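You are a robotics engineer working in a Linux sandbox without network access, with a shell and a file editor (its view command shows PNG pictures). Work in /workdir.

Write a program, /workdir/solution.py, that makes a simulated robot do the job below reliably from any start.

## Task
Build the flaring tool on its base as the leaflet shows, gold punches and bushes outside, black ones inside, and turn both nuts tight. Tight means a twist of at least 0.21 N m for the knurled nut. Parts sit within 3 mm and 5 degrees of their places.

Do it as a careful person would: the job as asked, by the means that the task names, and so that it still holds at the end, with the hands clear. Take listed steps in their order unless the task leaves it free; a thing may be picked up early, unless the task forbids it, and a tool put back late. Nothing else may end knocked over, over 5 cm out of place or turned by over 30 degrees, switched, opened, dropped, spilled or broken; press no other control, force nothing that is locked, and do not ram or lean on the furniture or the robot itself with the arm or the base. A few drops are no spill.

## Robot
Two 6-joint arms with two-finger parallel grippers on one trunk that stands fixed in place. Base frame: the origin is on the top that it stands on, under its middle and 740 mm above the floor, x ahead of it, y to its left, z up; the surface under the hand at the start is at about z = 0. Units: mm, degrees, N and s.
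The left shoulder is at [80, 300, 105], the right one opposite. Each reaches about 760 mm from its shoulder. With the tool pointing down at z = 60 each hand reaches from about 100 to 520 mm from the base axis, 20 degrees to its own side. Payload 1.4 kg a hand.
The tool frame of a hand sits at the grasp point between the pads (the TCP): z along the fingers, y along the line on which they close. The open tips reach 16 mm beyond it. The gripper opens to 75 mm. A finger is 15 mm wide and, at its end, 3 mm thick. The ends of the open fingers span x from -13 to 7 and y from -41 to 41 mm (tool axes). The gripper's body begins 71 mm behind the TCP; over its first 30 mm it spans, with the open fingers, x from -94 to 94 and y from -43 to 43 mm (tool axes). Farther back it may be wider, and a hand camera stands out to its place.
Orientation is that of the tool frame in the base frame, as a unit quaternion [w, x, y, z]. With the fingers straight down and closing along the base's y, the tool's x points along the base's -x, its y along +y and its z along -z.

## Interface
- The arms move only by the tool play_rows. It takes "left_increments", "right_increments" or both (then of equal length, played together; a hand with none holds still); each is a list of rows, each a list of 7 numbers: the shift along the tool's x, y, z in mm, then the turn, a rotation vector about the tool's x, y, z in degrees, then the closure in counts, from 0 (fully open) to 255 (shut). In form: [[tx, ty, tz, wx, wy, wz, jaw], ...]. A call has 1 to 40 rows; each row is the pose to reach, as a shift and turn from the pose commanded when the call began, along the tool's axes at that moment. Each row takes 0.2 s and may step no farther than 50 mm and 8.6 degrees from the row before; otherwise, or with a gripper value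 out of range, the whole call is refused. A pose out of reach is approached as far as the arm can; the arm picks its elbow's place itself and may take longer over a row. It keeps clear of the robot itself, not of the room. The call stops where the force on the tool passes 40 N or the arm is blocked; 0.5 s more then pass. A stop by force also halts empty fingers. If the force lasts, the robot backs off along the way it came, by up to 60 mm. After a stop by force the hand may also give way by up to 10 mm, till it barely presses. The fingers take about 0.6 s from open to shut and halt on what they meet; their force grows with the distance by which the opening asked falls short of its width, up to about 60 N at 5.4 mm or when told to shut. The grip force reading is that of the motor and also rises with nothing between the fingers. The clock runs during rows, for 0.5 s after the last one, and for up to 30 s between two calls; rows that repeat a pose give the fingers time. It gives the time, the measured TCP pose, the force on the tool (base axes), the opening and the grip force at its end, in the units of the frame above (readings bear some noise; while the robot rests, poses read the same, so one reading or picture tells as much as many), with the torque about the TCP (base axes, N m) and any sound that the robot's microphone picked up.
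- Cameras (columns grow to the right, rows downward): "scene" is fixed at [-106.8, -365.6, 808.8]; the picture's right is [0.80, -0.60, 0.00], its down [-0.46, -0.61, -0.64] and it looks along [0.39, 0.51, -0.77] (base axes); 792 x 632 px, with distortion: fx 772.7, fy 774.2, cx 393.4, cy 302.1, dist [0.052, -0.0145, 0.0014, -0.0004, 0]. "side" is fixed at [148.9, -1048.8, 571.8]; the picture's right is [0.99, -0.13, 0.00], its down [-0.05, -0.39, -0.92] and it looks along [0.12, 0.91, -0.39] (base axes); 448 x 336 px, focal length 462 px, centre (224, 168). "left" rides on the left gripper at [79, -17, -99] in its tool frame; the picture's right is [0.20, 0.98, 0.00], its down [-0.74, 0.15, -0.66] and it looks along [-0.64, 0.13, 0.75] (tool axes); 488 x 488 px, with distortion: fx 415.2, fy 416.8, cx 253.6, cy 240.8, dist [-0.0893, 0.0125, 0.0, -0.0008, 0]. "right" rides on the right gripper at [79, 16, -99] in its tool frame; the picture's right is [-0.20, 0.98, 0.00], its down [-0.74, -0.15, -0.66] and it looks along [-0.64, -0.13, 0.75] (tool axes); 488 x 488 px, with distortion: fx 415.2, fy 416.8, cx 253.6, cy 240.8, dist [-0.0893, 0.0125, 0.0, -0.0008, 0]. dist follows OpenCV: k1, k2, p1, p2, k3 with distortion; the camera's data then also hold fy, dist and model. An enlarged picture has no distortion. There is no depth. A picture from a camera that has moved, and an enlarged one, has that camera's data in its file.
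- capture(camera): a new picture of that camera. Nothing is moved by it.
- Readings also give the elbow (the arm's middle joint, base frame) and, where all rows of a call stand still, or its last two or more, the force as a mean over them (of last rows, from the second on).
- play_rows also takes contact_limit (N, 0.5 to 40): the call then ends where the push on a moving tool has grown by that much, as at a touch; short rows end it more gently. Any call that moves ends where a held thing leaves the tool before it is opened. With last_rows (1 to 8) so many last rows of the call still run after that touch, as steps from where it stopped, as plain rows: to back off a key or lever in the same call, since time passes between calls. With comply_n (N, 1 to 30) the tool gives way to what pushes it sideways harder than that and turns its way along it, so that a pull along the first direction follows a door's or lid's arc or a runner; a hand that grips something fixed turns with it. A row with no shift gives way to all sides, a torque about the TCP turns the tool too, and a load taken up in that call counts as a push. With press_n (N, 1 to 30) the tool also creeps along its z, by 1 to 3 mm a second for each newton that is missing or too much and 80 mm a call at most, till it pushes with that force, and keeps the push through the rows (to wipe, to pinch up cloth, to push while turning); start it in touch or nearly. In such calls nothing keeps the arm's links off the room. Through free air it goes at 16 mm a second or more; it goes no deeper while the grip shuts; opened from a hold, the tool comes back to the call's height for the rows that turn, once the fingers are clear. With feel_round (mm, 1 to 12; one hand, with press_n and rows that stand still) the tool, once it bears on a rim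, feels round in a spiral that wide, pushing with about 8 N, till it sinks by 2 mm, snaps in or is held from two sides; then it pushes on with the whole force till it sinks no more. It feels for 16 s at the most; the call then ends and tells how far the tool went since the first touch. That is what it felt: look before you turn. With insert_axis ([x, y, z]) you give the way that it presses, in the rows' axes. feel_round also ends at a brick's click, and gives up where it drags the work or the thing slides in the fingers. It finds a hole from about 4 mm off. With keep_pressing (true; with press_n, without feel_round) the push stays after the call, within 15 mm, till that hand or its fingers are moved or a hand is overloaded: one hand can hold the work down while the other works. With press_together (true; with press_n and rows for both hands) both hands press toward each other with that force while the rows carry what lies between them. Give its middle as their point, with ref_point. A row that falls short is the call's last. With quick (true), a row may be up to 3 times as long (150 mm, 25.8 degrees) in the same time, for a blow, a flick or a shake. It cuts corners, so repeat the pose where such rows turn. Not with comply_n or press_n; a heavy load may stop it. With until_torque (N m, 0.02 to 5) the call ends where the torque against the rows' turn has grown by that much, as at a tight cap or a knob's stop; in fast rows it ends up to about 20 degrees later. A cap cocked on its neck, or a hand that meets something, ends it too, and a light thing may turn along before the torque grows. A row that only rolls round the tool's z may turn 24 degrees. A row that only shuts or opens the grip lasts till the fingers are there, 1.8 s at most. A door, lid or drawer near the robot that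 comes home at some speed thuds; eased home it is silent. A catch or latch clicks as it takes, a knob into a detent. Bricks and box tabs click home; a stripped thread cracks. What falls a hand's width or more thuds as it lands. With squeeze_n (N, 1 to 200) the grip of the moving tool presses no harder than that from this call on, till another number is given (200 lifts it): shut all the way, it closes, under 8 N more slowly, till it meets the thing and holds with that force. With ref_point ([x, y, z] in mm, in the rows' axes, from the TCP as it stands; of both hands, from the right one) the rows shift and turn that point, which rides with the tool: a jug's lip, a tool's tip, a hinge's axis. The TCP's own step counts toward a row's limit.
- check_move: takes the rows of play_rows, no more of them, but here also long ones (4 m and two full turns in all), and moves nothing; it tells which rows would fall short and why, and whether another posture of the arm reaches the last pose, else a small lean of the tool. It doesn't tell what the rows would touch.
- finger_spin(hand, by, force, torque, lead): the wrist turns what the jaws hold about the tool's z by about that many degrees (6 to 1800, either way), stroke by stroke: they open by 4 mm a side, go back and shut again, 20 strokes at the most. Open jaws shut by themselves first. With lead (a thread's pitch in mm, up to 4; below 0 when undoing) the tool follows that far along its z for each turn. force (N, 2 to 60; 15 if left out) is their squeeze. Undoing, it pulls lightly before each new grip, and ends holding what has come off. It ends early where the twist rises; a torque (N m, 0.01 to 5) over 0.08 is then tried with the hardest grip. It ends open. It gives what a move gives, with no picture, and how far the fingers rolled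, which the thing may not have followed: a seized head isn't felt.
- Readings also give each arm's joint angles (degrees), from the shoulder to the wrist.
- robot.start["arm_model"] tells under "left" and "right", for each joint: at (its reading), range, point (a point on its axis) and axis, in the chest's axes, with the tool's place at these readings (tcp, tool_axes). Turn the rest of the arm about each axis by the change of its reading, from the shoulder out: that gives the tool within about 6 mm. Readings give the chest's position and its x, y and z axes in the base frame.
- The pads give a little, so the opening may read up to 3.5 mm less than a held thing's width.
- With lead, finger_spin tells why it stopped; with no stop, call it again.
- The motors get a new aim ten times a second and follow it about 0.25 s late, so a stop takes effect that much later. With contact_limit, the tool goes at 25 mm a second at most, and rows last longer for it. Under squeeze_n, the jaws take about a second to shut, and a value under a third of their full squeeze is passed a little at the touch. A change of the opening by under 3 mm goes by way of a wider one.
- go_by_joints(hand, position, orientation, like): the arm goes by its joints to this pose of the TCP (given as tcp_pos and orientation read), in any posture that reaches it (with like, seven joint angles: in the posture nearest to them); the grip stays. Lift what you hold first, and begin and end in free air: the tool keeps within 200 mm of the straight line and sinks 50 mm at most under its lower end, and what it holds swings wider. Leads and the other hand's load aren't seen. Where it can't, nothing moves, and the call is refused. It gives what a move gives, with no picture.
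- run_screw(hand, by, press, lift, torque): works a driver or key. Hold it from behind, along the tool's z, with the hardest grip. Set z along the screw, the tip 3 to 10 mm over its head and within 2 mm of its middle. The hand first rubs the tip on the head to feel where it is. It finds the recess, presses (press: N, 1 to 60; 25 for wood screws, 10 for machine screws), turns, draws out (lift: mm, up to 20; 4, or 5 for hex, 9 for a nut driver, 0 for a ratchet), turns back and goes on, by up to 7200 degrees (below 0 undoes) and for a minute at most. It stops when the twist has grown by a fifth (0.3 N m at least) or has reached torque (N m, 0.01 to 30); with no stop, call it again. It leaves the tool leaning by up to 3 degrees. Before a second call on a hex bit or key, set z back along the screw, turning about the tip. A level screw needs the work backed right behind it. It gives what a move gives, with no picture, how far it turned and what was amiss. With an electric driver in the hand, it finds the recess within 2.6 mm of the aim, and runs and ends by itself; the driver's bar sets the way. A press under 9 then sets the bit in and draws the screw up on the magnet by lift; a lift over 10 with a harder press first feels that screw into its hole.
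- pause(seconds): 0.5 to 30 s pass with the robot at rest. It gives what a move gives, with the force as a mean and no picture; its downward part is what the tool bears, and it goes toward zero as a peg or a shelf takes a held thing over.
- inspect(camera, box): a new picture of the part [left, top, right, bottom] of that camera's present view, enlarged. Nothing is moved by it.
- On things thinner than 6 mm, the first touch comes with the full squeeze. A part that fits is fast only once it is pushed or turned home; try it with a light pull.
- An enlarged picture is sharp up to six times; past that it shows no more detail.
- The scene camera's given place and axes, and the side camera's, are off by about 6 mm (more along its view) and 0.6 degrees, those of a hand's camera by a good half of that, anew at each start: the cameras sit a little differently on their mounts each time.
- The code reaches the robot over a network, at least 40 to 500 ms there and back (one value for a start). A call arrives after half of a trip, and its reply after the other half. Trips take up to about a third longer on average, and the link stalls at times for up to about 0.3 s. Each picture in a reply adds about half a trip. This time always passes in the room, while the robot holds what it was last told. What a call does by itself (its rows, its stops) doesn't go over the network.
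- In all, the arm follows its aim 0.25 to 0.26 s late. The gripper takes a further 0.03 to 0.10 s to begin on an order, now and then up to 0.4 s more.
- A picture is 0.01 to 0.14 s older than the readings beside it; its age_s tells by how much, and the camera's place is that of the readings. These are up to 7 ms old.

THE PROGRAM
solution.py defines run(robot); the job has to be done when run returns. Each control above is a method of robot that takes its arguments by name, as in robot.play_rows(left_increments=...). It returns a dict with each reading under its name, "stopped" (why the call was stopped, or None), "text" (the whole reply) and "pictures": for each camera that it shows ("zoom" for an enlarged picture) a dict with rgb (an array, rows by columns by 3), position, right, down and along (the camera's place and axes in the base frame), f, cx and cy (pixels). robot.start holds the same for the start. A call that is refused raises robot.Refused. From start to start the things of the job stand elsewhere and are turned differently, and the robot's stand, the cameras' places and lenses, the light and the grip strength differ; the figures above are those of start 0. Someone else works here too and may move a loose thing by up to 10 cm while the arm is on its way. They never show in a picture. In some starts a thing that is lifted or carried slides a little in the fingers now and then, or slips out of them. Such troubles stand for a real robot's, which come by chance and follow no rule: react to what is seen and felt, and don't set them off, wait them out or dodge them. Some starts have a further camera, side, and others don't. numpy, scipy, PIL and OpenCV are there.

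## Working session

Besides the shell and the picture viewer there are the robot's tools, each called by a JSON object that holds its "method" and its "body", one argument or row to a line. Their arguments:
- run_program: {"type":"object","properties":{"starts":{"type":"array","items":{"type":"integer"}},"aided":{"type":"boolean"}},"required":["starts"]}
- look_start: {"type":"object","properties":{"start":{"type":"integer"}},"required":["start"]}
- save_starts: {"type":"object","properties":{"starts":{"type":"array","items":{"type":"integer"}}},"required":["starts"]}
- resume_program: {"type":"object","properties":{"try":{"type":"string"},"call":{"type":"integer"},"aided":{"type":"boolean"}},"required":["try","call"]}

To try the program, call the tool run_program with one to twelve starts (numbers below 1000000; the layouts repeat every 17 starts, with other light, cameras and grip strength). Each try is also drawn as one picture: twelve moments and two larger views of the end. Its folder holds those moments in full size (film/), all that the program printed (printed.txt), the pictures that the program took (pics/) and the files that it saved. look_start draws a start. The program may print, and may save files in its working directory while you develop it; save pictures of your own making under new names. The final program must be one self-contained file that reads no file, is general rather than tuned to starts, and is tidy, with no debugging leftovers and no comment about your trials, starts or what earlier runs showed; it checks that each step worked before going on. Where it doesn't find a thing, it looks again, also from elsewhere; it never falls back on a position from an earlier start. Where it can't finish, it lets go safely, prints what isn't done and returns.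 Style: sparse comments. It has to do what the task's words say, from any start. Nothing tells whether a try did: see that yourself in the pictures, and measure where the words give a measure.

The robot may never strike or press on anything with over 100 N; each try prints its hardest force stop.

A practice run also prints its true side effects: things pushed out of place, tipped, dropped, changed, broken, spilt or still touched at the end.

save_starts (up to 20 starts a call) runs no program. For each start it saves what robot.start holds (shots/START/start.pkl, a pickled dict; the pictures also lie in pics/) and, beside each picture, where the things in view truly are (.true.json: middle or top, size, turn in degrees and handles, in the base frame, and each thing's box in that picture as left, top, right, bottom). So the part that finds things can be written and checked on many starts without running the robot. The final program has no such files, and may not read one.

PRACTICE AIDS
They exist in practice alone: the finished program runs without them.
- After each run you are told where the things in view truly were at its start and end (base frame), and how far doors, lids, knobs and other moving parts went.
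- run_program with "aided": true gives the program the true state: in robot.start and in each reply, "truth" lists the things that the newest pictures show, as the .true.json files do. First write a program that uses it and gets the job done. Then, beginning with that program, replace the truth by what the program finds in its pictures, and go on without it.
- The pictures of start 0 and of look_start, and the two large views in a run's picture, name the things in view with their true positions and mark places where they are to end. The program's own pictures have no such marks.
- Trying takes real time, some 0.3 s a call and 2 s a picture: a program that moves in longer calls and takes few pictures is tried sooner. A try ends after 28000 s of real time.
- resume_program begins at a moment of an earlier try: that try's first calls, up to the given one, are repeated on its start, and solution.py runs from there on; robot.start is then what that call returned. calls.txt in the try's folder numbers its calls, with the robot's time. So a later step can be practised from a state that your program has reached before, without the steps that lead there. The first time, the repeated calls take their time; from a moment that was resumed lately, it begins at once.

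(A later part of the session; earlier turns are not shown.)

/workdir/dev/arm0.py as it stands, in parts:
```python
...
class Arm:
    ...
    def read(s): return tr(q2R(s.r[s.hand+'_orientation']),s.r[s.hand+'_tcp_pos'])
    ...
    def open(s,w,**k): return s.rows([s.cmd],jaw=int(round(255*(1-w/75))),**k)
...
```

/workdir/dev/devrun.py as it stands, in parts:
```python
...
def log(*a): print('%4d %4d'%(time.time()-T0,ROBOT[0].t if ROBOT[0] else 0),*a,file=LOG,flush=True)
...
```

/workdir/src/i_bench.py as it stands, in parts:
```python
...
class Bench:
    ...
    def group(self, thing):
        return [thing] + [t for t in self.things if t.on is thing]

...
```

View /workdir/viz/m.png

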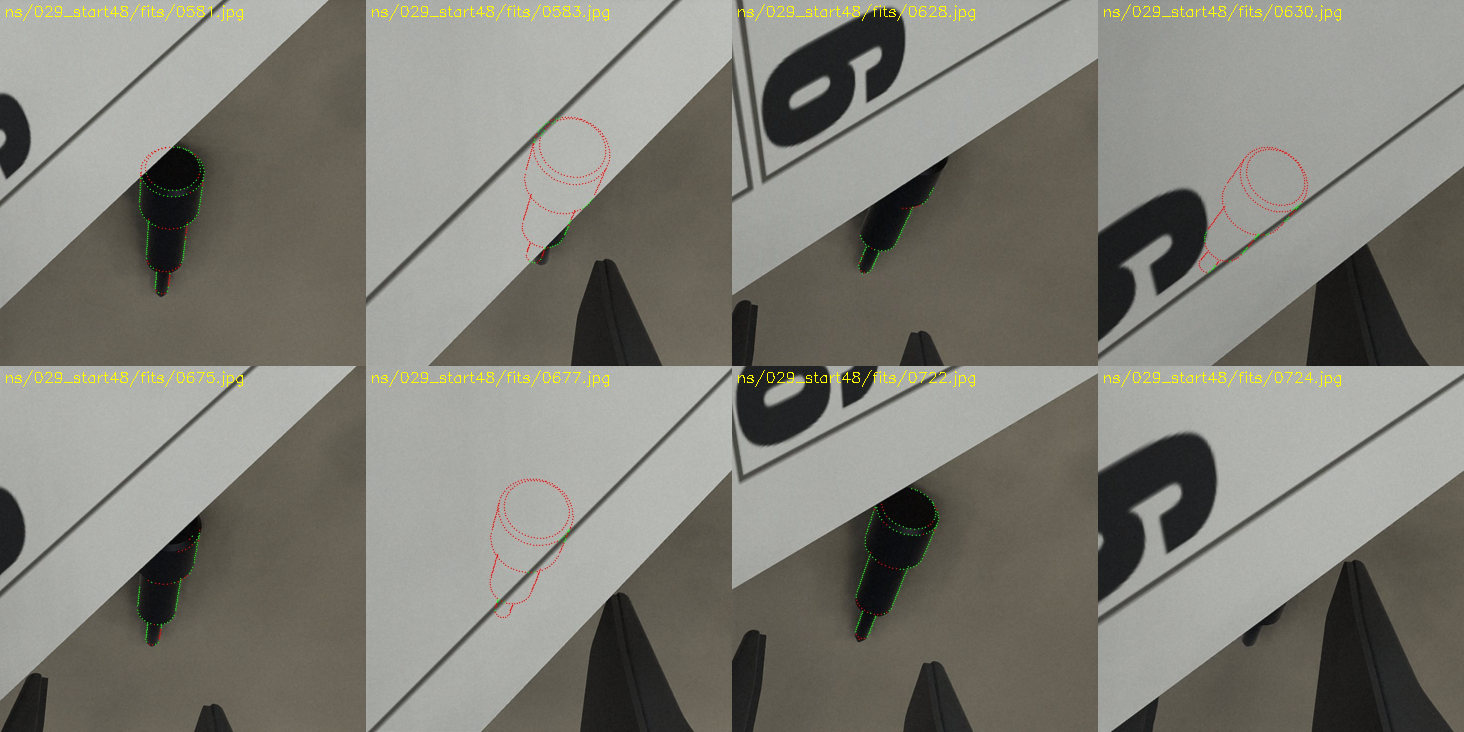

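```bash
cd /workdir; cat dev/truth.py dev/benches.py dev/t_plan.py tools/par.sh; cat > tools/stats.py <<'E'
import sys,re,collections
for d in sys.argv[1:]:
    L=open(d+'/log.txt').read().split('\n'); cur=None; out=[]; sb=collections.Counter(); stops=[]
    for l in L:
        m=re.match(r'\s*(\d+)\s+(\d+) == (.*?) (left|right) ',l)
        if m: cur=[m.group(3),m.group(4)[0],0,'seat' in l,int(m.group(1))]; out.append(cur)
        if ' place ' in l and cur: cur[2]+=1
        if 'SETBACK' in l: sb[l.split('SETBACK ')[1][:60]]+=1
        if 'passed its limit' in l or 'blocked' in l: stops.append(re.sub(r'\s+',' ',l)[:110])
    print(d,'t',L[-2].split()[:2],' '.join('%s%s%s'%(o[0].replace('black ','b').replace('gold ','g').replace(' plate','P'),'' if o[3] else '>','' if o[2]<2 else '(x%d)'%o[2]) for o in out))
    for k,v in sb.items(): print('     ',v,k)
    for s in stops[:6]: print('     ',s)
E
python3 tools/stats.py runs/029*
```

```text
import sys; sys.path.insert(0,'/workdir/src')
from e_paths import *
NAMES={'tool base':BASE,'die plate':DIE_PLATE,'punch plate':PUNCH_PLATE,'backing plate':BACKING_PLATE,'dowel pin':DOWEL,'brass collar':COLLAR,'die spring':SPRING,
 'gold die bush':BUSH['gold'],'black die bush':BUSH['black'],'gold punch':PUNCH['gold'],'black punch':PUNCH['black']}
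import json,glob,pickle
def layout(s):
    out=[]
    for f in glob.glob(f'/workdir/shots/{s%17}/pics/*.true.json'):
        for t in json.load(open(f))['things']:
            if not any(o['name']==t['name'] and norm(np.subtract(o['centre'],t['centre']))<3 for o in out): out.append(t)
    return out
def board_pose(L):
    b=[t for t in L if 'bush' in t['name']]; yaw=b[0]['yaw']+90
    g=[t for t in b if 'gold' in t['name']]; k=[t for t in b if 'black' in t['name']]
    R=turn(2,yaw); loc=apply(inv(R),[t['centre'] for t in b]); x=loc[:,0].mean()+78
    if len(g)==2: y=max(apply(inv(R),[t['centre'] for t in g])[:,1])-78
    elif len(k)==2: y=min(apply(inv(R),[t['centre'] for t in k])[:,1])+78
    else: y=loc[:,1].mean()
    return R@shift(x,y,0)
def base_pose(L):
    t=[t for t in L if t['name']=='tool base'][0]; return flat(*t['centre'][:2],0,t['yaw'])
import sys,os; sys.path[:0]=['/workdir/dev','/workdir/src']
os.makedirs('/tmp/w',exist_ok=True); os.chdir('/tmp/w')
from devrun import *
from k_moves import *
import builtins
def bench_of(n):
    """surveyed bench with its known mistakes put right"""
    b=load(f'/workdir/benches/{n if n!=15 else 3}.pkl'); lay=layout(n)
    if not hasattr(b,'leaflet'): b.leaflet=[t for t in b.things if t.shape is LEAFLET][0]
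    b.rng,b.setbacks=np.random.default_rng(0),0
    def put(shape,old,T):
        t=min((t for t in b.things if t.shape is shape),key=lambda t:norm(t.centre[:2]-old)); t.T=T
    if n==6: put(DOWEL,(472,-15),shift(459,462,0))
    if n==9: put(DOWEL,(286,510),shift(306,546,0))
    if n==13: put(BACKING_PLATE,(492,-143),flat(562,-484,22,-100))
    if n==15:
        b.relocate(b.base,base_pose(lay)); b.relocate(b.board,board_pose(lay))
        for sh in PLATES:
            t=[x for x in lay if NAMES[x['name']] is sh][0]; put(sh,(0,0),flat(*t['centre'],t['yaw'])@shift(z=-sh.hi[2]/2))
        put(RACK,(0,0),flat(431,-185,0,6))
        for sh in (DOWEL,*PUNCH.values()):
            for t,x in zip([t for t in b.things if t.shape is sh],[x for x in lay if NAMES[x['name']] is sh]):
                t.T=shift(*x['centre'])@(turn(2,x['yaw']-90)@turn(1,83) if sh is not DOWEL else np.eye(4))@shift(z=-20)
        b.leaflet.T=shift(-5,30,0)@b.leaflet.T; b.screens=[s.moved(shift(-5,30,0)) for s in b.screens]
    return b
from benches import *
def lean_of(stop):
    G=inv(stop.tool)@stop.part; return round(float(angle(G[:3,2],-UP)*np.sign(G[0,2])))
def pos(T): return '(%d,%d,%d)'%(T[0,3],T[1,3],heading(T[:2,0]))
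THR=float(os.environ.get('THR',45))
def sim(b,out,parts=True):
    t0=time.time()
    for _ in range(8):
        if awkwardness(b,b.base.T)<THR: break
        p=plan_drag(b)
        if not p: break
        stop,pull,ways,blockers=p
        if blockers:
            c,s,T=plan_aside(b,blockers[0],avoid=[Thing(BASE,w).solids()[0] for w in ways[::3]])
            out.append('clear %s %.0f'%(blockers[0].shape.name,c))
            if not s: break
            blockers[0].T=T; continue
        a=awkwardness(b,b.base.T); old=b.base.T; b.relocate(b.base,ways[-1])
        out.append('drag %s lean %d %s>%s %.0f>%.0f'%(stop.arm.name[0],lean_of(stop),pos(old),pos(b.base.T),a,awkwardness(b,b.base.T)))
    out.append('awk %.0f t%.0f'%(awkwardness(b,b.base.T),time.time()-t0))
    for x in (-80,80):
        a,y,sp=plan_strokes(b,apply(b.base.T,(x,0,0))); out.append('%s%d'%(a and a.name[0],sp))
    if not parts: return
    for step in assembly_steps():
        for _ in range(14):
            seats=[s for s in step if not s.thing]
            if not seats: break
            t0=time.time(); thing,stop,goal=plan_step(b,seats)
            nm=''.join(w[:2] for w in thing.shape.name.split())
            if isinstance(goal,Seat):
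                G=(inv(stop.tool)@stop.part)[None]; s2=seat_site(b,stop.arm,thing,G,goal).best(0,0.5)
                if not s2: print(out,stop.arm.name,lean_of(stop),stop.cost,goal.shape.name,thing.shape.name)
                out.append('%s:%s%d/%.0f/%.0f%s'%(nm,stop.arm.name[0].upper(),lean_of(stop),stop.cost,s2.cost,'' if time.time()-t0<8 else ' t%.0f'%(time.time()-t0)))
                goal.thing=thing; thing.on=b.base; thing.T=b.base.T@goal.T
            else:
                out.append('[%s:%s%d/%.0f %s>%s t%.0f]'%(nm,stop.arm.name[0].upper(),lean_of(stop),stop.cost,pos(thing.T),pos(goal),time.time()-t0)); thing.T=goal; thing.on=None; thing.staged+=1
        else: out.append('LOOP')
if __name__=='__main__':
    parts=sys.argv[1]=='all'
    for n in map(int,sys.argv[2:]):
        b=bench_of(n); out=[]
        for a in b.arms: a.read=a.rest.copy()
        try: sim(b,out,parts)
        except Trouble as e: out.append('FAIL %s'%e)
        print(n,' '.join(out),flush=True)
#!/bin/bash
# par.sh script mode ids... : runs on 2 cores
export OMP_NUM_THREADS=1 OPENBLAS_NUM_THREADS=1; s=$1; m=$2; shift 2; cd /workdir/dev
printf '%s\n' "$@" | xargs -P2 -I{} python3 $s $m {} 2>&1 | sort -n -s -k1,1
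runs/029_start34 t ['406', '517'] drag> dowel dowel dowel(x10)
      1 the base is not where it was
      1 the dowel did not stay where it was put
      1 the dowel cannot be fitted as it is held
      7 no place to lay down the dowel
       204 251 STOP play_rows 105 stopped in row 5 (left hand): the force on the tool passed its limit at 42 N (the 
runs/029_start35 t ['2160', '1935'] dieP> bpunch> gpunch> drag> dowel dowel dieP bbush bbush gbush gbush collar collar spring spring punchP bpunch(x5) bpunch(x4) gpunch(x5) gpunch(x4) backingP nut nut
      10 the nut is not where it was
runs/029_start36 t ['14468', '7076'] gpunch> gpunch> drag> dowel dowel dieP bbush bbush gbush gbush collar collar spring spring punchP gpunch(x8) gpunch gpunch bpunch bpunch> bpunch(x3) backingP nut nut
      1 the gold punch cannot be fitted as it is held
      10 the nut does not get tight
runs/029_start37 t ['11850', '6738'] punchP> drag> dowel dowel dowel dieP bbush bbush gbush gbush collar collar spring spring punchP(x2) bpunch(x7) bpunch(x2) gpunch(x3) gpunch backingP nut nut
      1 the left arm was stopped: stopped in row 22 (left hand): the
      10 the nut does not get tight
       278 396 STOP play_rows 192 stopped in row 22 (left hand): the force on the tool passed its limit at 53 N (the
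       278 396 SETBACK the left arm was stopped: stopped in row 22 (left hand): the force on the tool passed its lim
runs/029_start42 t ['11188', '5611'] dieP> drag> drag> dowel dowel dieP bbush bbush gbush gbush collar collar spring spring punchP bpunch(x2) gpunch(x2) gpunch(x5) bpunch(x7) backingP nut nut
      10 the nut does not get tight
runs/029_start48 t ['11481', '6157'] dowel dowel dieP bbush bbush gbush gbush collar collar spring spring punchP gpunch(x4) bpunch(x4) bpunch> bpunch> bpunch> bpunch> bpunch> bpunch(x4) gpunch> gpunch(x2) backingP nut nut
      4 the black punch is not where it was
      10 the nut does not get tight
```

```bash
cd /workdir; for s in 35 42; do awk '/== .* punch /&&/seat/{f=1} /== backing/{f=0} f' runs/029_start$s/log.txt | grep -v "colour\|checkpoint\|grip\|  at \[" | cut -c11-150 | sed 's/stopped in row/row/; s/the force on the tool changed.*/contact/' | head -150; done
```

```text
== black punch left [359.4 351.2   4.5] seat 6 [ -0.   0.  13.   0. -50.  -0.]
   fit#499 black punch   sup 0.82 sc 0.44 n 279 [ 1.3 -1.6 -0.4  0.  -0.3 -0.4] [0.5 0.1 0.4]
   fit#501 black punch   sup 0.76 sc 0.44 n 265 [-0.4  0.2  0.  -0.  -0.  -0.1] [0.5 0.1 0.3]
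   fit#507 black punch   sup 0.90 sc 0.53 n 176 [-0.   0.2 -0.3  0.1  0.1  0.1] [0.3 0.1 0.4]
  place 7.748587790592893 6.0 [-42.5  23.  105.5  46.8  50.1 -96.7]
   fit#509 black punch   sup 0.89 sc 0.49 n 179 [ 0.2 -0.  -0.4 -0.1 -0.  -0.1] [0.3 0.1 0.4]
   fit#510 base          sup 0.82 sc 0.46 n 576 [-3.3  0.2 -0.6 -0.1 -0.  -0.2] [0.1 0.1 0.3]
   fit#512 base          sup 0.83 sc 0.47 n 553 [-3.6 -0.  -0.5 -0.2 -0.  -0.3] [0.1 0.1 0.3]
  at gate 30 [-0.1 -0.1  0.9]
  probe [ 1.6 -0.2  0.3] [-1.8, 1.3, 0.3]
  at gate 18 [-0.3  0.  -0.6]
  probe [ 0.6 -0.4  3.8] [-1.7, 1.6, 4.2]
  place 7.683396777668838 6.0 [-42.5  23.  105.7  46.5  50.1 -96.7]
   fit#527 black punch   sup 0.90 sc 0.50 n 178 [ 0.1  0.  -0.1 -0.1  0.2 -0.1] [0.3 0.1 0.4]
   fit#528 base          sup 0.83 sc 0.46 n 557 [-1.8  0.7 -0.4 -0.1 -0.1 -0.1] [0.1 0.1 0.3]
   fit#530 base          sup 0.83 sc 0.47 n 557 [-2.9  0.2 -0.2 -0.1 -0.  -0.2] [0.1 0.1 0.3]
  at gate 30 [ 0.4 -0.1 -1.2]
  probe [2.3 0.2 0.8] [-2.3, 1.1, 0.1]
  at gate 18 [ 0.7 -0.2 -1.4]
  probe [ 0.2 -0.6  3.9] [-0.8, 1.2, 3.4]
  place 7.780329813136701 6.0 [-42.6  22.9 105.8  46.3  49.9 -96.8]
   fit#545 black punch   sup 0.89 sc 0.48 n 179 [ 0.  -0.  -0.1 -0.  -0.1 -0. ] [0.3 0.1 0.4]
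   fit#546 base          sup 0.78 sc 0.45 n 560 [-1.6  0.5 -0.5 -0.  -0.  -0.1] [0.1 0.1 0.3]
   fit#548 base          sup 0.81 sc 0.45 n 551 [-2.4  0.5 -0.5 -0.  -0.  -0.1] [0.1 0.1 0.3]
  at gate 30 [ 0.9 -0.6  0.5]
  probe [ 2.2 -0.3 -0.3] [-4.3, 1.9, -0.9]
  at gate 18 [ 0.4 -1.  -0.3]
  probe [-0.1 -1.   4.3] [-0.8, 0.2, 2.3]
  place 7.79589361091448 6.0 [-42.6  22.9 105.8  46.2  50.  -96.8]
   fit#563 black punch   sup 0.92 sc 0.49 n 178 [ 0.   0.  -0.  -0.   0.  -0.1] [0.3 0.1 0.4]
   fit#564 base          sup 0.79 sc 0.44 n 570 [-2.2  0.3 -0.1 -0.1 -0.1 -0.2] [0.1 0.1 0.3]
   fit#566 base          sup 0.81 sc 0.46 n 555 [-3.5 -0.2 -0.4 -0.1 -0.1 -0.4] [0.1 0.1 0.3]
  at gate 30 [ 0.1  0.9 -0.3]
  probe [ 1.7 -0.1 -1. ] [5.3, -2.0, -0.9]
  at gate 18 [ 1.  -0.3 -0.5]
  probe [-0.3 -0.5  5. ] [-0.5, 2.7, 4.5]
  place 7.839134130538087 6.0 [-42.6  22.8 105.9  46.1  50.  -96.8]
   fit#581 black punch   sup 0.89 sc 0.49 n 179 [ 0.  0. -0. -0. -0. -0.] [0.3 0.1 0.4]
   fit#582 base          sup 0.79 sc 0.44 n 581 [-2.2  0.3 -0.2  0.  -0.  -0.2] [0.1 0.1 0.3]
   fit#584 base          sup 0.79 sc 0.44 n 554 [-3.1  0.1 -0.5  0.  -0.  -0.3] [0.1 0.1 0.3]
  at gate 30 [ 0.4 -0.3 -0.1]
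  probe [ 2.6 -0.3  1.1] [-0.5, -0.5, 1.1]
  at gate 18 [ 0.2  0.3 -0.8]
  probe [2.3 0.5 0.6] [-1.9, -0.1, 1.1]
  home [ 2.2  0.4 -1. ] [-0.4, -0.5, 1.5]
   fit#600 base          sup 0.80 sc 0.45 n 511 [ 2.  -0.4 -0.2 -0.  -0.1  0.1] [0.2 0.1 0.3]
   fit#600 black punch   sup 0.71 sc 0.44 n 59 [-0.  -0.1 -0.4  0.   0.   0. ] [0.3 0.2 1.9]
   fit#602 base          sup 0.73 sc 0.37 n 1128 [ 1.2 -2.7 -0.3  0.1 -0.2 -0.2] [0.2 0.2 0.3]
   fit#602 black punch   sup 0.61 sc 0.37 n 48 [ 0.   0.   0.2 -0.   0.1  0. ] [0.2 0.3 0.5]
== black punch left [191.5 136.    4.9] seat 3 [-0. -0. 11. -0. 70. -0.]
   fit#604 black punch   sup 0.50 sc 0.27 n 236 [-1.7  0.8 -0.2 -0.   0.   0.9] [0.2 0.1 0.6]
   fit#606 black punch   sup 0.54 sc 0.28 n 345 [ 0.5  0.1 -0.4  0.  -0.  -0.8] [0.1 0.1 0.4]
   fit#615 black punch   sup 0.69 sc 0.36 n 304 [ 1.1 -0.   0.5  0.1 -0.5 -0.2] [0.2 0.1 0.3]
  place 13.842748082167766 3.0 [-48.1   1.8 135.6 -17.3  46.4  22.5]
   fit#617 black punch   sup 0.75 sc 0.40 n 300 [-0.1 -0.   0.1 -0.  -0.   0.1] [0.2 0.1 0.3]
   fit#618 base          sup 0.77 sc 0.43 n 440 [ 1.3 -2.6  0.5 -0.4 -0.1 -0.4] [0.2 0.9 0.1]
   fit#620 base          sup 0.68 sc 0.38 n 413 [ 2.  -2.9  0.6 -0.5 -0.3  0.2] [0.3 0.8 0.1]
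  at gate 30 [ 0.2  0.1 -0.7]
  probe [ 2.4  0.4 -0.6] [-0.6, 1.9, 1.8]
  at gate 18 [-0.3  0.3 -1.1]
  probe [-0.6 -1.2  4.7] [-2.9, 6.7, 7.7]
  place 13.774951517177415 3.0 [-48.1   1.8 135.5 -17.2  46.4  22.4]
   fit#633 black punch   sup 0.77 sc 0.40 n 302 [-0.1  0.   0.1 -0.  -0.1  0. ] [0.2 0.1 0.3]
   fit#634 base          sup 0.75 sc 0.43 n 433 [ 1.1 -3.   1.1 -0.5 -0.2 -0.3] [0.3 0.9 0.1]
   fit#636 base          sup 0.72 sc 0.42 n 450 [ 1.6 -2.9  0.4 -0.5 -0.2  0.1] [0.3 0.8 0.1]
  at gate 30 [-0.3  1.2 -2.4]
  probe [2.  0.2 0.3] [-0.6, 0.7, 1.7]
  at gate 18 [ 0.5  0.6 -0.1]
  probe [-0.7 -0.7  4. ] [-2.4, 7.6, 8.9]
  place 13.744470476388297 3.0 [-48.1   1.8 135.5 -17.   46.4  22.5]
   fit#651 black punch   sup 0.72 sc 0.40 n 302 [-0. -0. -0. -0. -0.  0.] [0.2 0.1 0.4]
   fit#652 base          sup 0.75 sc 0.41 n 436 [ 1.1 -2.9  1.2 -0.5 -0.2 -0.3] [0.3 0.9 0.1]
   fit#654 base          sup 0.72 sc 0.42 n 456 [ 2.3 -2.5  0.5 -0.6 -0.2  0.2] [0.3 0.8 0.1]
  at gate 30 [ 0.4 -1.   0.6]
  probe [1.3 0.8 0.4] [-0.6, 0.7, 2.5]
  at gate 18 [ 0.1 -0.4 -0. ]
  probe [-0.5 -0.9  5.2] [-1.3, 7.7, 9.1]
  place 13.7031225369294 3.0 [-48.1   1.8 135.4 -16.9  46.4  22.5]
   fit#668 black punch   sup 0.75 sc 0.40 n 302 [-0.1  0.   0.1  0.   0.1 -0.1] [0.2 0.1 0.4]
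   fit#669 base          sup 0.75 sc 0.40 n 433 [ 1.1 -2.8  1.2 -0.5 -0.2 -0.2] [0.3 0.9 0.1]
   fit#671 base          sup 0.69 sc 0.40 n 461 [ 1.4 -3.3  0.6 -0.5 -0.2  0.3] [0.3 0.8 0.1]
  at gate 30 [ 0.3 -0.2  0. ]
  probe [ 1.5 -0.1 -0.1] [-0.4, 1.2, 1.9]
  at gate 18 [ 0.7 -0.5 -0.1]
  probe [ 1.1 -0.5  0.6] [0.5, 0.0, 1.6]
  home [ 0.8 -0.4  0.3] [0.2, -0.3, 2.2]
   fit#687 base          sup 0.79 sc 0.43 n 394 [ 2.5 -2.3  1.  -0.5 -0.2 -0.1] [0.3 0.9 0.1]
   fit#687 black punch   sup 0.75 sc 0.42 n 64 [-0.1 -0.   0.1  0.  -0.1  0. ] [0.2 0.3 0.1]
== gold punch left [363.5 440.4   4.8] seat 9 [ -0.  -0.  11.   0. -50.  -0.]
   fit#689 gold punch    sup 0.83 sc 0.39 n 281 [ 0.3 -0.1  0.3  0.2 -0.2 -0.1] [0.4 0.3 0.4]
   fit#691 gold punch    sup 0.76 sc 0.35 n 265 [-0.7 -0.2  0.   0.  -0.1 -0. ] [0.4 0.3 0.3]
   fit#699 gold punch    sup 0.67 sc 0.36 n 190 [-1.3 -0.1  0.9  0.  -0.5  0. ] [0.4 0.1 0.5]
   fit#699 gold punch    sup 0.70 sc 0.39 n 164 [-0.7  0.3  6.4  0.3 10.4  0.3] [0.6 0.2 0.7]
  place 9.215668770850277 10.0 [-39.2  31.3  93.9  54.4  50.9 -91. ]
   fit#701 gold punch    sup 0.88 sc 0.51 n 184 [-0.4  0.1  0.5  0.   0.1  0. ] [0.3 0.1 0.4]
   fit#702 base          sup 0.84 sc 0.47 n 641 [ 0.6 -0.9 -0.5 -0.  -0.1 -0. ] [0.1 0.1 0.3]
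   fit#704 base          sup 0.81 sc 0.46 n 634 [ 0.3 -0.7 -0.4  0.  -0.1 -0. ] [0.1 0.1 0.2]
  at gate 30 [ 0.3 -0.2 -0.3]
  probe [ 2.3 -0.3  2.5] [-0.9, 1.2, 1.1]
  at gate 18 [ 0.5 -0.6 -0.3]
  probe [ 0.3 -0.6  4.9] [-2.4, 2.3, 3.3]
  place 9.250027445562061 10.0 [-39.2  31.2  93.8  54.6  50.9 -91. ]
   fit#719 gold punch    sup 0.89 sc 0.53 n 182 [-0.2  0.1  0.2 -0.1 -0.  -0.1] [0.3 0.1 0.4]
   fit#720 base          sup 0.83 sc 0.47 n 646 [ 0.5 -0.8  0.1 -0.  -0.1 -0. ] [0.1 0.1 0.3]
   fit#722 base          sup 0.83 sc 0.46 n 633 [ 0.2 -1.1 -0.7  0.  -0.1 -0.1] [0.1 0.1 0.3]
  at gate 30 [ 0.5 -0.1 -0.3]
  probe [ 1.1 -0.3  2.5] [0.2, 0.0, 1.4]
  at gate 18 [ 0.   0.1 -0.6]
  probe [ 0.  -0.6  5.3] [1.4, 0.8, 4.6]
  place 9.267491740359713 10.0 [-39.1  31.1  93.9  54.4  50.9 -91. ]
   fit#733 gold punch    sup 0.89 sc 0.54 n 182 [-0.1  0.1  0.1 -0.1 -0.1 -0.1] [0.3 0.1 0.4]
   fit#734 base          sup 0.80 sc 0.45 n 640 [ 0.8 -0.7  0.  -0.  -0.2  0. ] [0.1 0.1 0.3]
   fit#736 base          sup 0.83 sc 0.46 n 635 [ 0.9 -0.4 -0.6  0.  -0.1 -0. ] [0.1 0.1 0.3]
  at gate 30 [ 0.5  0.9 -0.7]
  probe [ 1.1 -1.  -0.3] [5.9, -2.8, -0.7]
  at gate 18 [ 0.4 -0.1 -0.5]
  probe [ 0.3 -0.7  4.7] [-2.8, 2.2, 2.6]
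  place 9.341621838364816 10.0 [-39.1  31.1  94.   54.3  50.9 -90.9]
   fit#750 gold punch    sup 0.90 sc 0.54 n 182 [-0.   0.   0.1 -0.   0.  -0. ] [0.3 0.1 0.4]
   fit#751 base          sup 0.85 sc 0.48 n 644 [ 0.1 -1.   0.  -0.  -0.2 -0.1] [0.1 0.1 0.3]
   fit#753 base          sup 0.83 sc 0.47 n 632 [-0.  -1.2 -0.5  0.  -0.1 -0.1] [0.1 0.1 0.3]
  at gate 30 [-0.4  0.1 -1.3]
  probe [ 1.6  0.4 -0.3] [2.7, -1.0, 0.1]
  at gate 18 [ 0.4 -0.3 -1. ]
  probe [-0.1 -0.7  5.8] [-1.8, 5.0, 5.5]
  place 9.371442782602918 10.0 [-39.1  31.   94.   54.2  50.9 -90.9]
   fit#768 gold punch    sup 0.87 sc 0.52 n 182 [-0.1 -0.   0.   0.  -0.2  0. ] [0.3 0.1 0.4]
   fit#769 base          sup 0.83 sc 0.46 n 636 [ 2.2  0.  -0.3 -0.  -0.1  0.2] [0.1 0.1 0.3]
   fit#771 base          sup 0.83 sc 0.46 n 632 [ 1.9 -0.3 -0.6  0.  -0.1  0.2] [0.1 0.1 0.3]
  at gate 30 [ 0.   0.4 -0.3]
  probe [ 1.2 -0.3  2.6] [-0.2, -0.1, 2.1]
  at gate 18 [ 0.6 -0.  -0.6]
  probe [ 1.  -0.2  2.8] [-0.3, 0.4, 1.8]
  home [ 0.9 -0.3  2. ] [-0.1, 0.7, 1.4]
   fit#787 base          sup 0.82 sc 0.47 n 594 [ 1.7 -0.3  0.2 -0.  -0.1  0.1] [0.1 0.1 0.3]
   fit#787 gold punch    sup 0.58 sc 0.35 n 59 [ 0. -0. -1.  0.  0.  0.] [0.3 0.2 1.8]
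   fit#789 base          sup 0.76 sc 0.40 n 913 [ 1.4 -2.4 -0.3  0.1  0.  -0.4] [0.2 0.3 0.3]
   fit#789 gold punch    sup 0.80 sc 0.43 n 49 [ 0.  -0.   0.6 -0.   0.   0. ] [0.2 0.3 0.5]
== gold punch left [490.6 312.6   4.8] seat 9 [ 0. -0. 11. -0. 80.  0.]
   fit#791 gold punch    sup 0.57 sc 0.24 n 245 [ 1.2  3.1 -0.3  0.  -0.  -0.9] [0.1 0.2 0.6]
   fit#793 gold punch    sup 0.58 sc 0.25 n 342 [ 0.1  0.8 -0.4  0.1 -0.1  0.2] [0.1 0.2 0.4]
   fit#802 gold punch    sup 0.71 sc 0.37 n 292 [-0.6  0.1  0.2  0.   0.1 -0.1] [0.3 0.1 0.4]
  place 19.339630768097518 3.0 [-51.5  -0.1 152.4 -48.2  46.2   9.9]
   fit#804 gold punch    sup 0.64 sc 0.38 n 297 [ 0.1  0.  -0.1 -0.  -0.3  0.1] [0.3 0.1 0.4]
   fit#804 gold punch    sup 0.67 sc 0.38 n 307 [ 1.4 -0.3 -2.   0.   2.4 -0. ] [0.4 0.1 0.6]
   fit#805 base          sup 0.61 sc 0.40 n 337 [ 2.  -1.4  0.6 -0.2 -0.3 -0. ] [0.2 0.4 0.1]
   fit#807 base          sup 0.75 sc 0.40 n 576 [ 1.5 -1.6  1.1 -0.3 -0.3  0.2] [0.1 0.3 0.1]
  at gate 30 [ 0.5 -0.1  1.1]
  probe [ 1.7 -0.  -0.5] [-0.8, 0.5, 0.6]
  at gate 18 [ 0.2  0.3 -0.5]
== black punch left [411.9 346.5   4.9] seat 4 [ 0. -0. 13. -0. 50.  0.]
   fit#463 black punch   sup 0.65 sc 0.34 n 232 [-0.8  2.5 -0.3  0.2  0.2  1.2] [0.1 0.1 0.6]
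   fit#465 black punch   sup 0.66 sc 0.36 n 309 [-0.3  1.4 -0.6  0.3  0.2  0.3] [0.1 0.1 0.5]
   fit#473 black punch   sup 0.77 sc 0.50 n 263 [ 0.2 -0.3  0.7  0.1 -0.5 -0.2] [0.2 0.1 0.3]
  place 6.336843528195454 3.0 [-52.6   3.5 116.5  23.3  36.8  38.2]
   fit#475 black punch   sup 0.78 sc 0.52 n 257 [-0.1  0.   0.2  0.  -0.1 -0. ] [0.2 0.1 0.3]
   fit#476 base          sup 0.85 sc 0.49 n 538 [-2.2 -4.6  0.2  0.1  0.2 -0.4] [0.2 0.4 0.2]
   fit#478 base          sup 0.84 sc 0.48 n 622 [-3.  -5.4  0.4  0.   0.2 -0.5] [0.2 0.4 0.2]
  at gate 30 [ 1.2 -0.5 -0.3]
  probe [ 1.4  3.  -0.2] [1.1, -1.7, 1.5]
  at gate 18 [ 0.9  0.5 -0.7]
  probe [1.1 0.3 4.2] [1.7, 0.2, 7.0]
  place 6.325506643856681 3.0 [-52.7   3.5 116.5  23.4  36.7  38.3]
   fit#493 black punch   sup 0.79 sc 0.52 n 256 [-0.1  0.   0.1 -0.  -0.   0. ] [0.2 0.1 0.3]
   fit#494 base          sup 0.88 sc 0.51 n 538 [-0.5 -4.   0.9  0.2  0.2 -0.3] [0.2 0.3 0.1]
   fit#496 base          sup 0.88 sc 0.49 n 596 [-2.7 -4.8  0.7  0.2  0.2 -0.5] [0.2 0.4 0.2]
  at gate 30 [-0.5 -0.2 -0. ]
  probe [1.4 3.1 0.4] [1.6, -0.9, 1.2]
  at gate 18 [-0.1 -0.2 -0.7]
  probe [2.3 0.8 1.2] [0.6, -2.3, 1.9]
  home [2.5 0.8 0.8] [-1.0, -1.3, 1.7]
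   fit#512 base          sup 0.87 sc 0.48 n 477 [1.7 0.3 1.1 0.1 0.2 0.2] [0.2 0.4 0.2]
   fit#512 black punch   sup 0.90 sc 0.52 n 61 [-0. -0. -0. -0. -0.  0.] [0.2 0.3 0.2]
== gold punch left [264.2 322.2   4.9] seat 5 [-0. -0. 11. -0. 70.  0.]
   fit#514 gold punch    sup 0.69 sc 0.32 n 235 [-1.8  0.6 -0.5  0.   0.   0.5] [0.1 0.1 0.6]
   fit#516 gold punch    sup 0.72 sc 0.34 n 346 [ 0.2  0.5 -0.4 -0.  -0.1  0.1] [0.1 0.  0.4]
   fit#523 gold punch    sup 0.62 sc 0.36 n 297 [-0.5 -0.4  0.6  0.2 -0.7 -0.6] [0.2 0.1 0.3]
   fit#523 gold punch    sup 0.64 sc 0.38 n 289 [-0.7 -0.4  0.9  0.2 -0.9 -0.6] [0.3 0.1 0.4]
  place 15.545262296675364 6.0 [-45.2   5.4 130.5 -10.2  53.6  29.9]
   fit#525 gold punch    sup 0.68 sc 0.39 n 303 [-0.  -0.1 -0.  -0.2 -0.3  0.6] [0.2 0.1 0.3]
   fit#526 base          sup 0.82 sc 0.49 n 478 [ 1.   0.1  0.2 -0.3  0.2  0.2] [0.3 0.9 0.1]
   fit#528 base          sup 0.81 sc 0.47 n 543 [ 1.9 -0.4  0.3 -0.3  0.2  0.2] [0.3 0.8 0.1]
  at gate 30 [-0.1  0.5 -0.6]
  probe [ 1.4  3.  -0.8] [0.7, -2.4, 0.4]
  at gate 18 [ 1.4  0.1 -1. ]
  probe [ 0.6 -0.2  4.7] [2.2, 0.0, 3.3]
  place 15.027887959181957 6.0 [-45.2   5.6 129.8  -9.1  53.6  29.9]
   fit#543 gold punch    sup 0.70 sc 0.41 n 299 [-0.1  0.   0.  -0.1 -0.3  0.3] [0.2 0.1 0.3]
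   fit#544 base          sup 0.84 sc 0.53 n 486 [ 0.5 -1.1  0.5 -0.3  0.2 -0.2] [0.3 0.8 0.1]
   fit#546 base          sup 0.82 sc 0.49 n 528 [ 1.2 -0.6  0.4 -0.3  0.2  0.2] [0.3 0.8 0.1]
  at gate 30 [-0.8  0.5 -1.4]
  probe [ 2.9  1.9 -1. ] [0.0, 0.5, 2.0]
  at gate 18 [-0.2 -0.3 -0.7]
  probe [1.6 1.4 1.8] [-0.6, -0.4, 1.7]
  home [1.7 1.4 0.2] [-0.4, 0.2, 1.9]
   fit#563 base          sup 0.79 sc 0.49 n 468 [ 1.9  0.3  0.8 -0.3  0.2  0.4] [0.3 0.9 0.1]
   fit#563 gold punch    sup 0.80 sc 0.44 n 62 [ 0.1 -0.   0.   0.   0.1 -0. ] [0.2 0.3 0.1]
== gold punch left [ 366.2 -233.5    4.9] seat 17 [ -0.  -0.  11.  -0. -35.   0.]
   fit#565 gold punch    sup 0.74 sc 0.39 n 276 [-3.  -2.8  1.6 -0.4  0.2  0.3] [0.1 0.6 0.3]
   fit#567 gold punch    sup 0.81 sc 0.47 n 278 [ 0.1  0.5  1.2 -0.6  0.3 -0.1] [0.1 0.6 0.2]
   fit#576 gold punch    sup 0.46 sc 0.23 n 199 [ 1.6  0.3 -0.   0.4  0.6  0.3] [0.4 0.2 0.6]
   fit#576 gold punch    sup 0.60 sc 0.31 n 155 [-17.5   0.7  -2.    0.9  -2.9   0.6] [0.6 0.2 0.8]
  place 5.350876206319507 0.0 [-50.7  16.8 104.2  55.3  38.5 -98.2]
   fit#578 gold punch    sup 0.21 sc 0.09 n 168 [ 3.6 -0.1  0.9 -0.2 -2.6 -0.2] [0.7 0.2 0.7]
   fit#578 gold punch    sup 0.54 sc 0.28 n 193 [17.5  0.6  3.3  0.8  2.1  0.6] [0.6 0.2 0.8]
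  place 7.090755636854364 3.0 [-48.8  18.1 103.2  57.8  36.6 -95.7]
   fit#580 gold punch    sup 0.56 sc 0.29 n 193 [-0.1 -0.   0.1  0.  -0.   0. ] [0.5 0.1 0.6]
   fit#580 gold punch    sup 0.65 sc 0.31 n 191 [-1.3  0.   1.4  0.2 -0.9  0.1] [0.6 0.2 0.8]
   fit#581 base          sup 0.79 sc 0.45 n 558 [ 3.1  0.3  0.2 -0.2  0.1  0.3] [0.1 0.1 0.3]
   fit#583 base          sup 0.77 sc 0.44 n 552 [ 3.1  0.5 -0.  -0.2  0.2  0.4] [0.1 0.1 0.3]
  at gate 30 [ 0.8 -0.3 -0.2]
  probe [0.8 0.2 3.8] [1.0, -0.6, 3.5]
  place 7.320174853759277 3.0 [-48.5  18.3 103.   58.1  37.5 -95.3]
   fit#592 gold punch    sup 0.60 sc 0.31 n 193 [ 0.1 -0.1 -0.  -0.1  0.2 -0.1] [0.4 0.2 0.5]
   fit#592 gold punch    sup 0.60 sc 0.30 n 194 [-0.2 -0.1  0.2 -0.  -0.1 -0. ] [0.6 0.2 0.7]
   fit#593 base          sup 0.77 sc 0.45 n 559 [ 1.5 -0.3  0.2 -0.2  0.1  0.2] [0.1 0.1 0.3]
   fit#595 base          sup 0.78 sc 0.45 n 551 [ 2.2  0.1 -0.3 -0.2  0.1  0.3] [0.1 0.1 0.3]
  at gate 30 [ 0.4 -0.1 -0.6]
  probe [ 0.3 -0.2  4.1] [0.4, 0.8, 5.3]
  place 7.243182070568105 3.0 [-48.5  18.2 103.   58.   37.3 -95.4]
   fit#604 gold punch    sup 0.68 sc 0.35 n 194 [ 0.1 -0.2  0.  -0.1  0.2 -0.1] [0.4 0.1 0.5]
   fit#604 gold punch    sup 0.64 sc 0.33 n 197 [ 0.2 -0.3  0.  -0.   0.4 -0. ] [0.5 0.2 0.7]
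   fit#605 base          sup 0.80 sc 0.45 n 564 [ 1.2 -0.2  0.1 -0.2  0.2  0.1] [0.1 0.1 0.3]
   fit#607 base          sup 0.79 sc 0.45 n 553 [ 2.  -0.2 -0.  -0.2  0.1  0.2] [0.1 0.1 0.3]
  at gate 30 [0.8 0.1 0.2]
  probe [-0.6 -0.1  4.2] [-4.6, 4.4, 3.6]
  place 7.127256014396765 3.0 [-48.6  18.  103.1  57.9  37.  -95.5]
   fit#616 gold punch    sup 0.74 sc 0.40 n 196 [ 0.1 -0.3  0.1 -0.4  0.3 -0.3] [0.4 0.1 0.5]
   fit#617 base          sup 0.80 sc 0.46 n 564 [ 1.7 -0.1  0.1 -0.2  0.1  0.2] [0.1 0.1 0.3]
   fit#619 base          sup 0.80 sc 0.46 n 551 [ 2.  -0.  -0.1 -0.2  0.1  0.2] [0.1 0.1 0.3]
  at gate 30 [1.1 0.  0.7]
  probe [1.7 1.7 0.5] [-1.1, -0.7, 1.4]
  at gate 18 [ 0.4  0.3 -2. ]
  probe [2.  0.1 1.5] [-0.7, -0.9, 1.4]
  home [ 1.1 -0.3  2.3] [1.2, -0.7, 3.8]
   fit#636 base          sup 0.81 sc 0.46 n 561 [ 2.9  0.4  0.1 -0.3  0.1  0.4] [0.1 0.1 0.3]
   fit#636 gold punch    sup 0.57 sc 0.41 n 48 [-0.   0.1  0.9 -0.1 -0.   0. ] [0.3 0.2 3.1]
   fit#638 base          sup 0.84 sc 0.44 n 1225 [ 1.2 -0.8  0.1  0.  -0.   0.2] [0.1 0.2 0.2]
   fit#638 gold punch    sup 0.95 sc 0.52 n 49 [ 0.1  0.   0.3 -0.   0.   0. ] [0.2 0.3 0.4]
== black punch left [658.4 210.5   4.8] seat 17 [ -0.  -0.  11.  -0. -40.   0.]
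   fit#640 black punch   sup 0.84 sc 0.47 n 287 [ 2.4 -1.   0.8 -0.6 -0.3 -0.9] [0.4 0.4 0.3]
   fit#642 black punch   sup 0.88 sc 0.54 n 283 [-1.5  0.5  0.2  0.   0.   0. ] [0.4 0.4 0.2]
   fit#651 black punch   sup 0.55 sc 0.25 n 209 [ 0.2  0.2 -0.6  0.4  0.3  0.3] [0.4 0.1 0.5]
   fit#651 black punch   sup 0.48 sc 0.26 n 216 [ 0.3  0.3 -0.4  1.   0.5  0.8] [0.5 0.1 0.7]
  place 8.939607834274257 6.0 [-89.7  11.6 114.1  41.9 -37.3 108.4]
   fit#653 black punch   sup 0.50 sc 0.25 n 206 [-0.5 -0.  -0.2  0.3 -1.4  0.2] [0.4 0.2 0.5]
   fit#653 black punch   sup 0.54 sc 0.30 n 206 [-0.9  0.4  2.1  0.9  1.   0.7] [0.5 0.1 0.7]
   fit#654 base          sup 0.85 sc 0.44 n 425 [ 2.9  0.   0.7 -0.4  0.3  0.6] [0.2 0.1 0.5]
   fit#656 base          sup 0.82 sc 0.45 n 418 [ 2.4  0.1  0.3 -0.4  0.3  0.5] [0.2 0.1 0.5]
  at gate 30 [ 0.4  0.2 -0.5]
  probe [5.8 0.3 6.8] [-0.8, -0.8, 5.8]
  place 9.361068132902156 6.0 [-90.1  11.5 115.1  40.4 -38.7 108.2]
   fit#665 black punch   sup 0.70 sc 0.33 n 192 [-0.5  0.1  0.7  0.2 -0.2  0.2] [0.3 0.2 0.5]
   fit#666 base          sup 0.87 sc 0.45 n 428 [ 0.7 -0.4  0.2 -0.4  0.4  0.3] [0.2 0.1 0.5]
   fit#668 base          sup 0.80 sc 0.45 n 407 [ 2.2  0.   0.3 -0.4  0.2  0.6] [0.2 0.1 0.5]
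  at gate 30 [ 0.1 -1.5  0.5]
  probe [ 1.1 -0.8 -0.6] [-0.1, 1.4, 1.3]
  at gate 18 [ 0.3  0.  -0.3]
  probe [ 1.9 -0.5  5.6] [-8.5, -0.7, 9.0]
  place 9.548855969659177 6.0 [-90.2  11.3 115.3  40.1 -38.9 108.2]
   fit#683 black punch   sup 0.86 sc 0.53 n 168 [ 0.3 -0.5  0.6 -0.6  1.6 -0.5] [0.3 0.2 0.4]
   fit#684 base          sup 0.85 sc 0.45 n 413 [ 1.2 -0.5  0.5 -0.4  0.3  0.4] [0.2 0.1 0.5]
   fit#686 base          sup 0.81 sc 0.45 n 390 [ 3.   0.1  0.2 -0.4  0.2  0.6] [0.2 0.1 0.5]
  at gate 30 [-0.5  0.5 -1.8]
  probe [ 1.7  1.5 -0.5] [0.0, -0.9, 1.4]
  at gate 18 [ 0.2 -0.9 -0.1]
  probe [ 1.9 -0.7  4.8] [-6.6, -2.4, 8.3]
  place 8.8682216533101 6.0 [-89.7  11.7 113.7  42.4 -37.4 108.3]
   fit#701 black punch   sup 0.88 sc 0.55 n 165 [ 0.1 -0.   0.1  0.   0.4  0. ] [0.3 0.2 0.4]
   fit#702 base          sup 0.83 sc 0.45 n 408 [ 1.2 -0.5  0.5 -0.4  0.2  0.3] [0.2 0.1 0.5]
   fit#704 base          sup 0.81 sc 0.45 n 394 [ 2.7  0.1  0.3 -0.4  0.3  0.6] [0.2 0.1 0.5]
  at gate 30 [ 0.2 -0.3 -0.2]
  probe [ 1.2 -0.5  1. ] [-1.7, -0.3, 1.7]
  at gate 18 [-0.1 -0.1 -0.3]
  probe [1.6 0.  6.1] [-8.1, -0.1, 9.2]
  place 8.839673406526444 6.0 [-89.6  11.6 113.5  42.7 -37.  108.4]
   fit#717 black punch   sup 0.85 sc 0.55 n 163 [ 0. -0. -0.  0. -0.  0.] [0.3 0.2 0.4]
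   fit#718 base          sup 0.84 sc 0.45 n 400 [ 1.1 -0.6  0.2 -0.4  0.2  0.3] [0.2 0.1 0.5]
   fit#720 base          sup 0.80 sc 0.45 n 388 [ 3.3  0.3  0.6 -0.4  0.2  0.6] [0.2 0.1 0.5]
  at gate 30 [ 0.2  0.1 -0.6]
  probe [1.5 1.  0.7] [0.0, -0.7, 1.3]
  at gate 18 [ 0.2 -0.  -0.6]
  probe [2.6 0.5 5.7] [-7.8, -0.7, 8.5]
  place 8.853128595613711 6.0 [-89.6  11.6 113.5  42.7 -37.  108.4]
   fit#732 black punch   sup 0.83 sc 0.54 n 163 [-0.  -0.  -0.   0.  -0.1  0. ] [0.3 0.2 0.4]
   fit#733 base          sup 0.82 sc 0.44 n 404 [ 1.1 -0.5  0.6 -0.4  0.2  0.3] [0.2 0.1 0.5]
   fit#735 base          sup 0.81 sc 0.44 n 392 [ 2.9 -0.   0.4 -0.4  0.2  0.6] [0.2 0.1 0.5]
  at gate 30 [-0.1  0.1 -0.5]
  probe [ 1.9 -0.   0.2] [-2.0, -0.3, 2.2]
  at gate 18 [-0.2 -0.3 -1. ]
  probe [ 2.  -1.   5.5] [-8.0, -1.0, 8.7]
  place 8.88443073871004 6.0 [-89.6  11.6 113.6  42.5 -37.1 108.4]
   fit#749 black punch   sup 0.85 sc 0.55 n 163 [-0.  -0.  -0.   0.  -0.1  0. ] [0.3 0.2 0.4]
   fit#750 base          sup 0.80 sc 0.46 n 397 [ 1.2 -0.4  0.3 -0.4  0.2  0.3] [0.3 0.1 0.5]
   fit#752 base          sup 0.83 sc 0.45 n 389 [ 2.5  0.3  0.2 -0.4  0.2  0.6] [0.2 0.1 0.5]
  at gate 30 [ 0.2 -0.3 -0.2]
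  probe [2.2 0.8 0.1] [-0.4, 0.5, 0.5]
  at gate 18 [ 0.   0.1 -0. ]
  probe [ 2.7 -1.1  1.4] [-0.3, 0.7, 1.8]
  home [ 3.1 -1.2  3.2] [-3.1, 1.1, 5.8]
```

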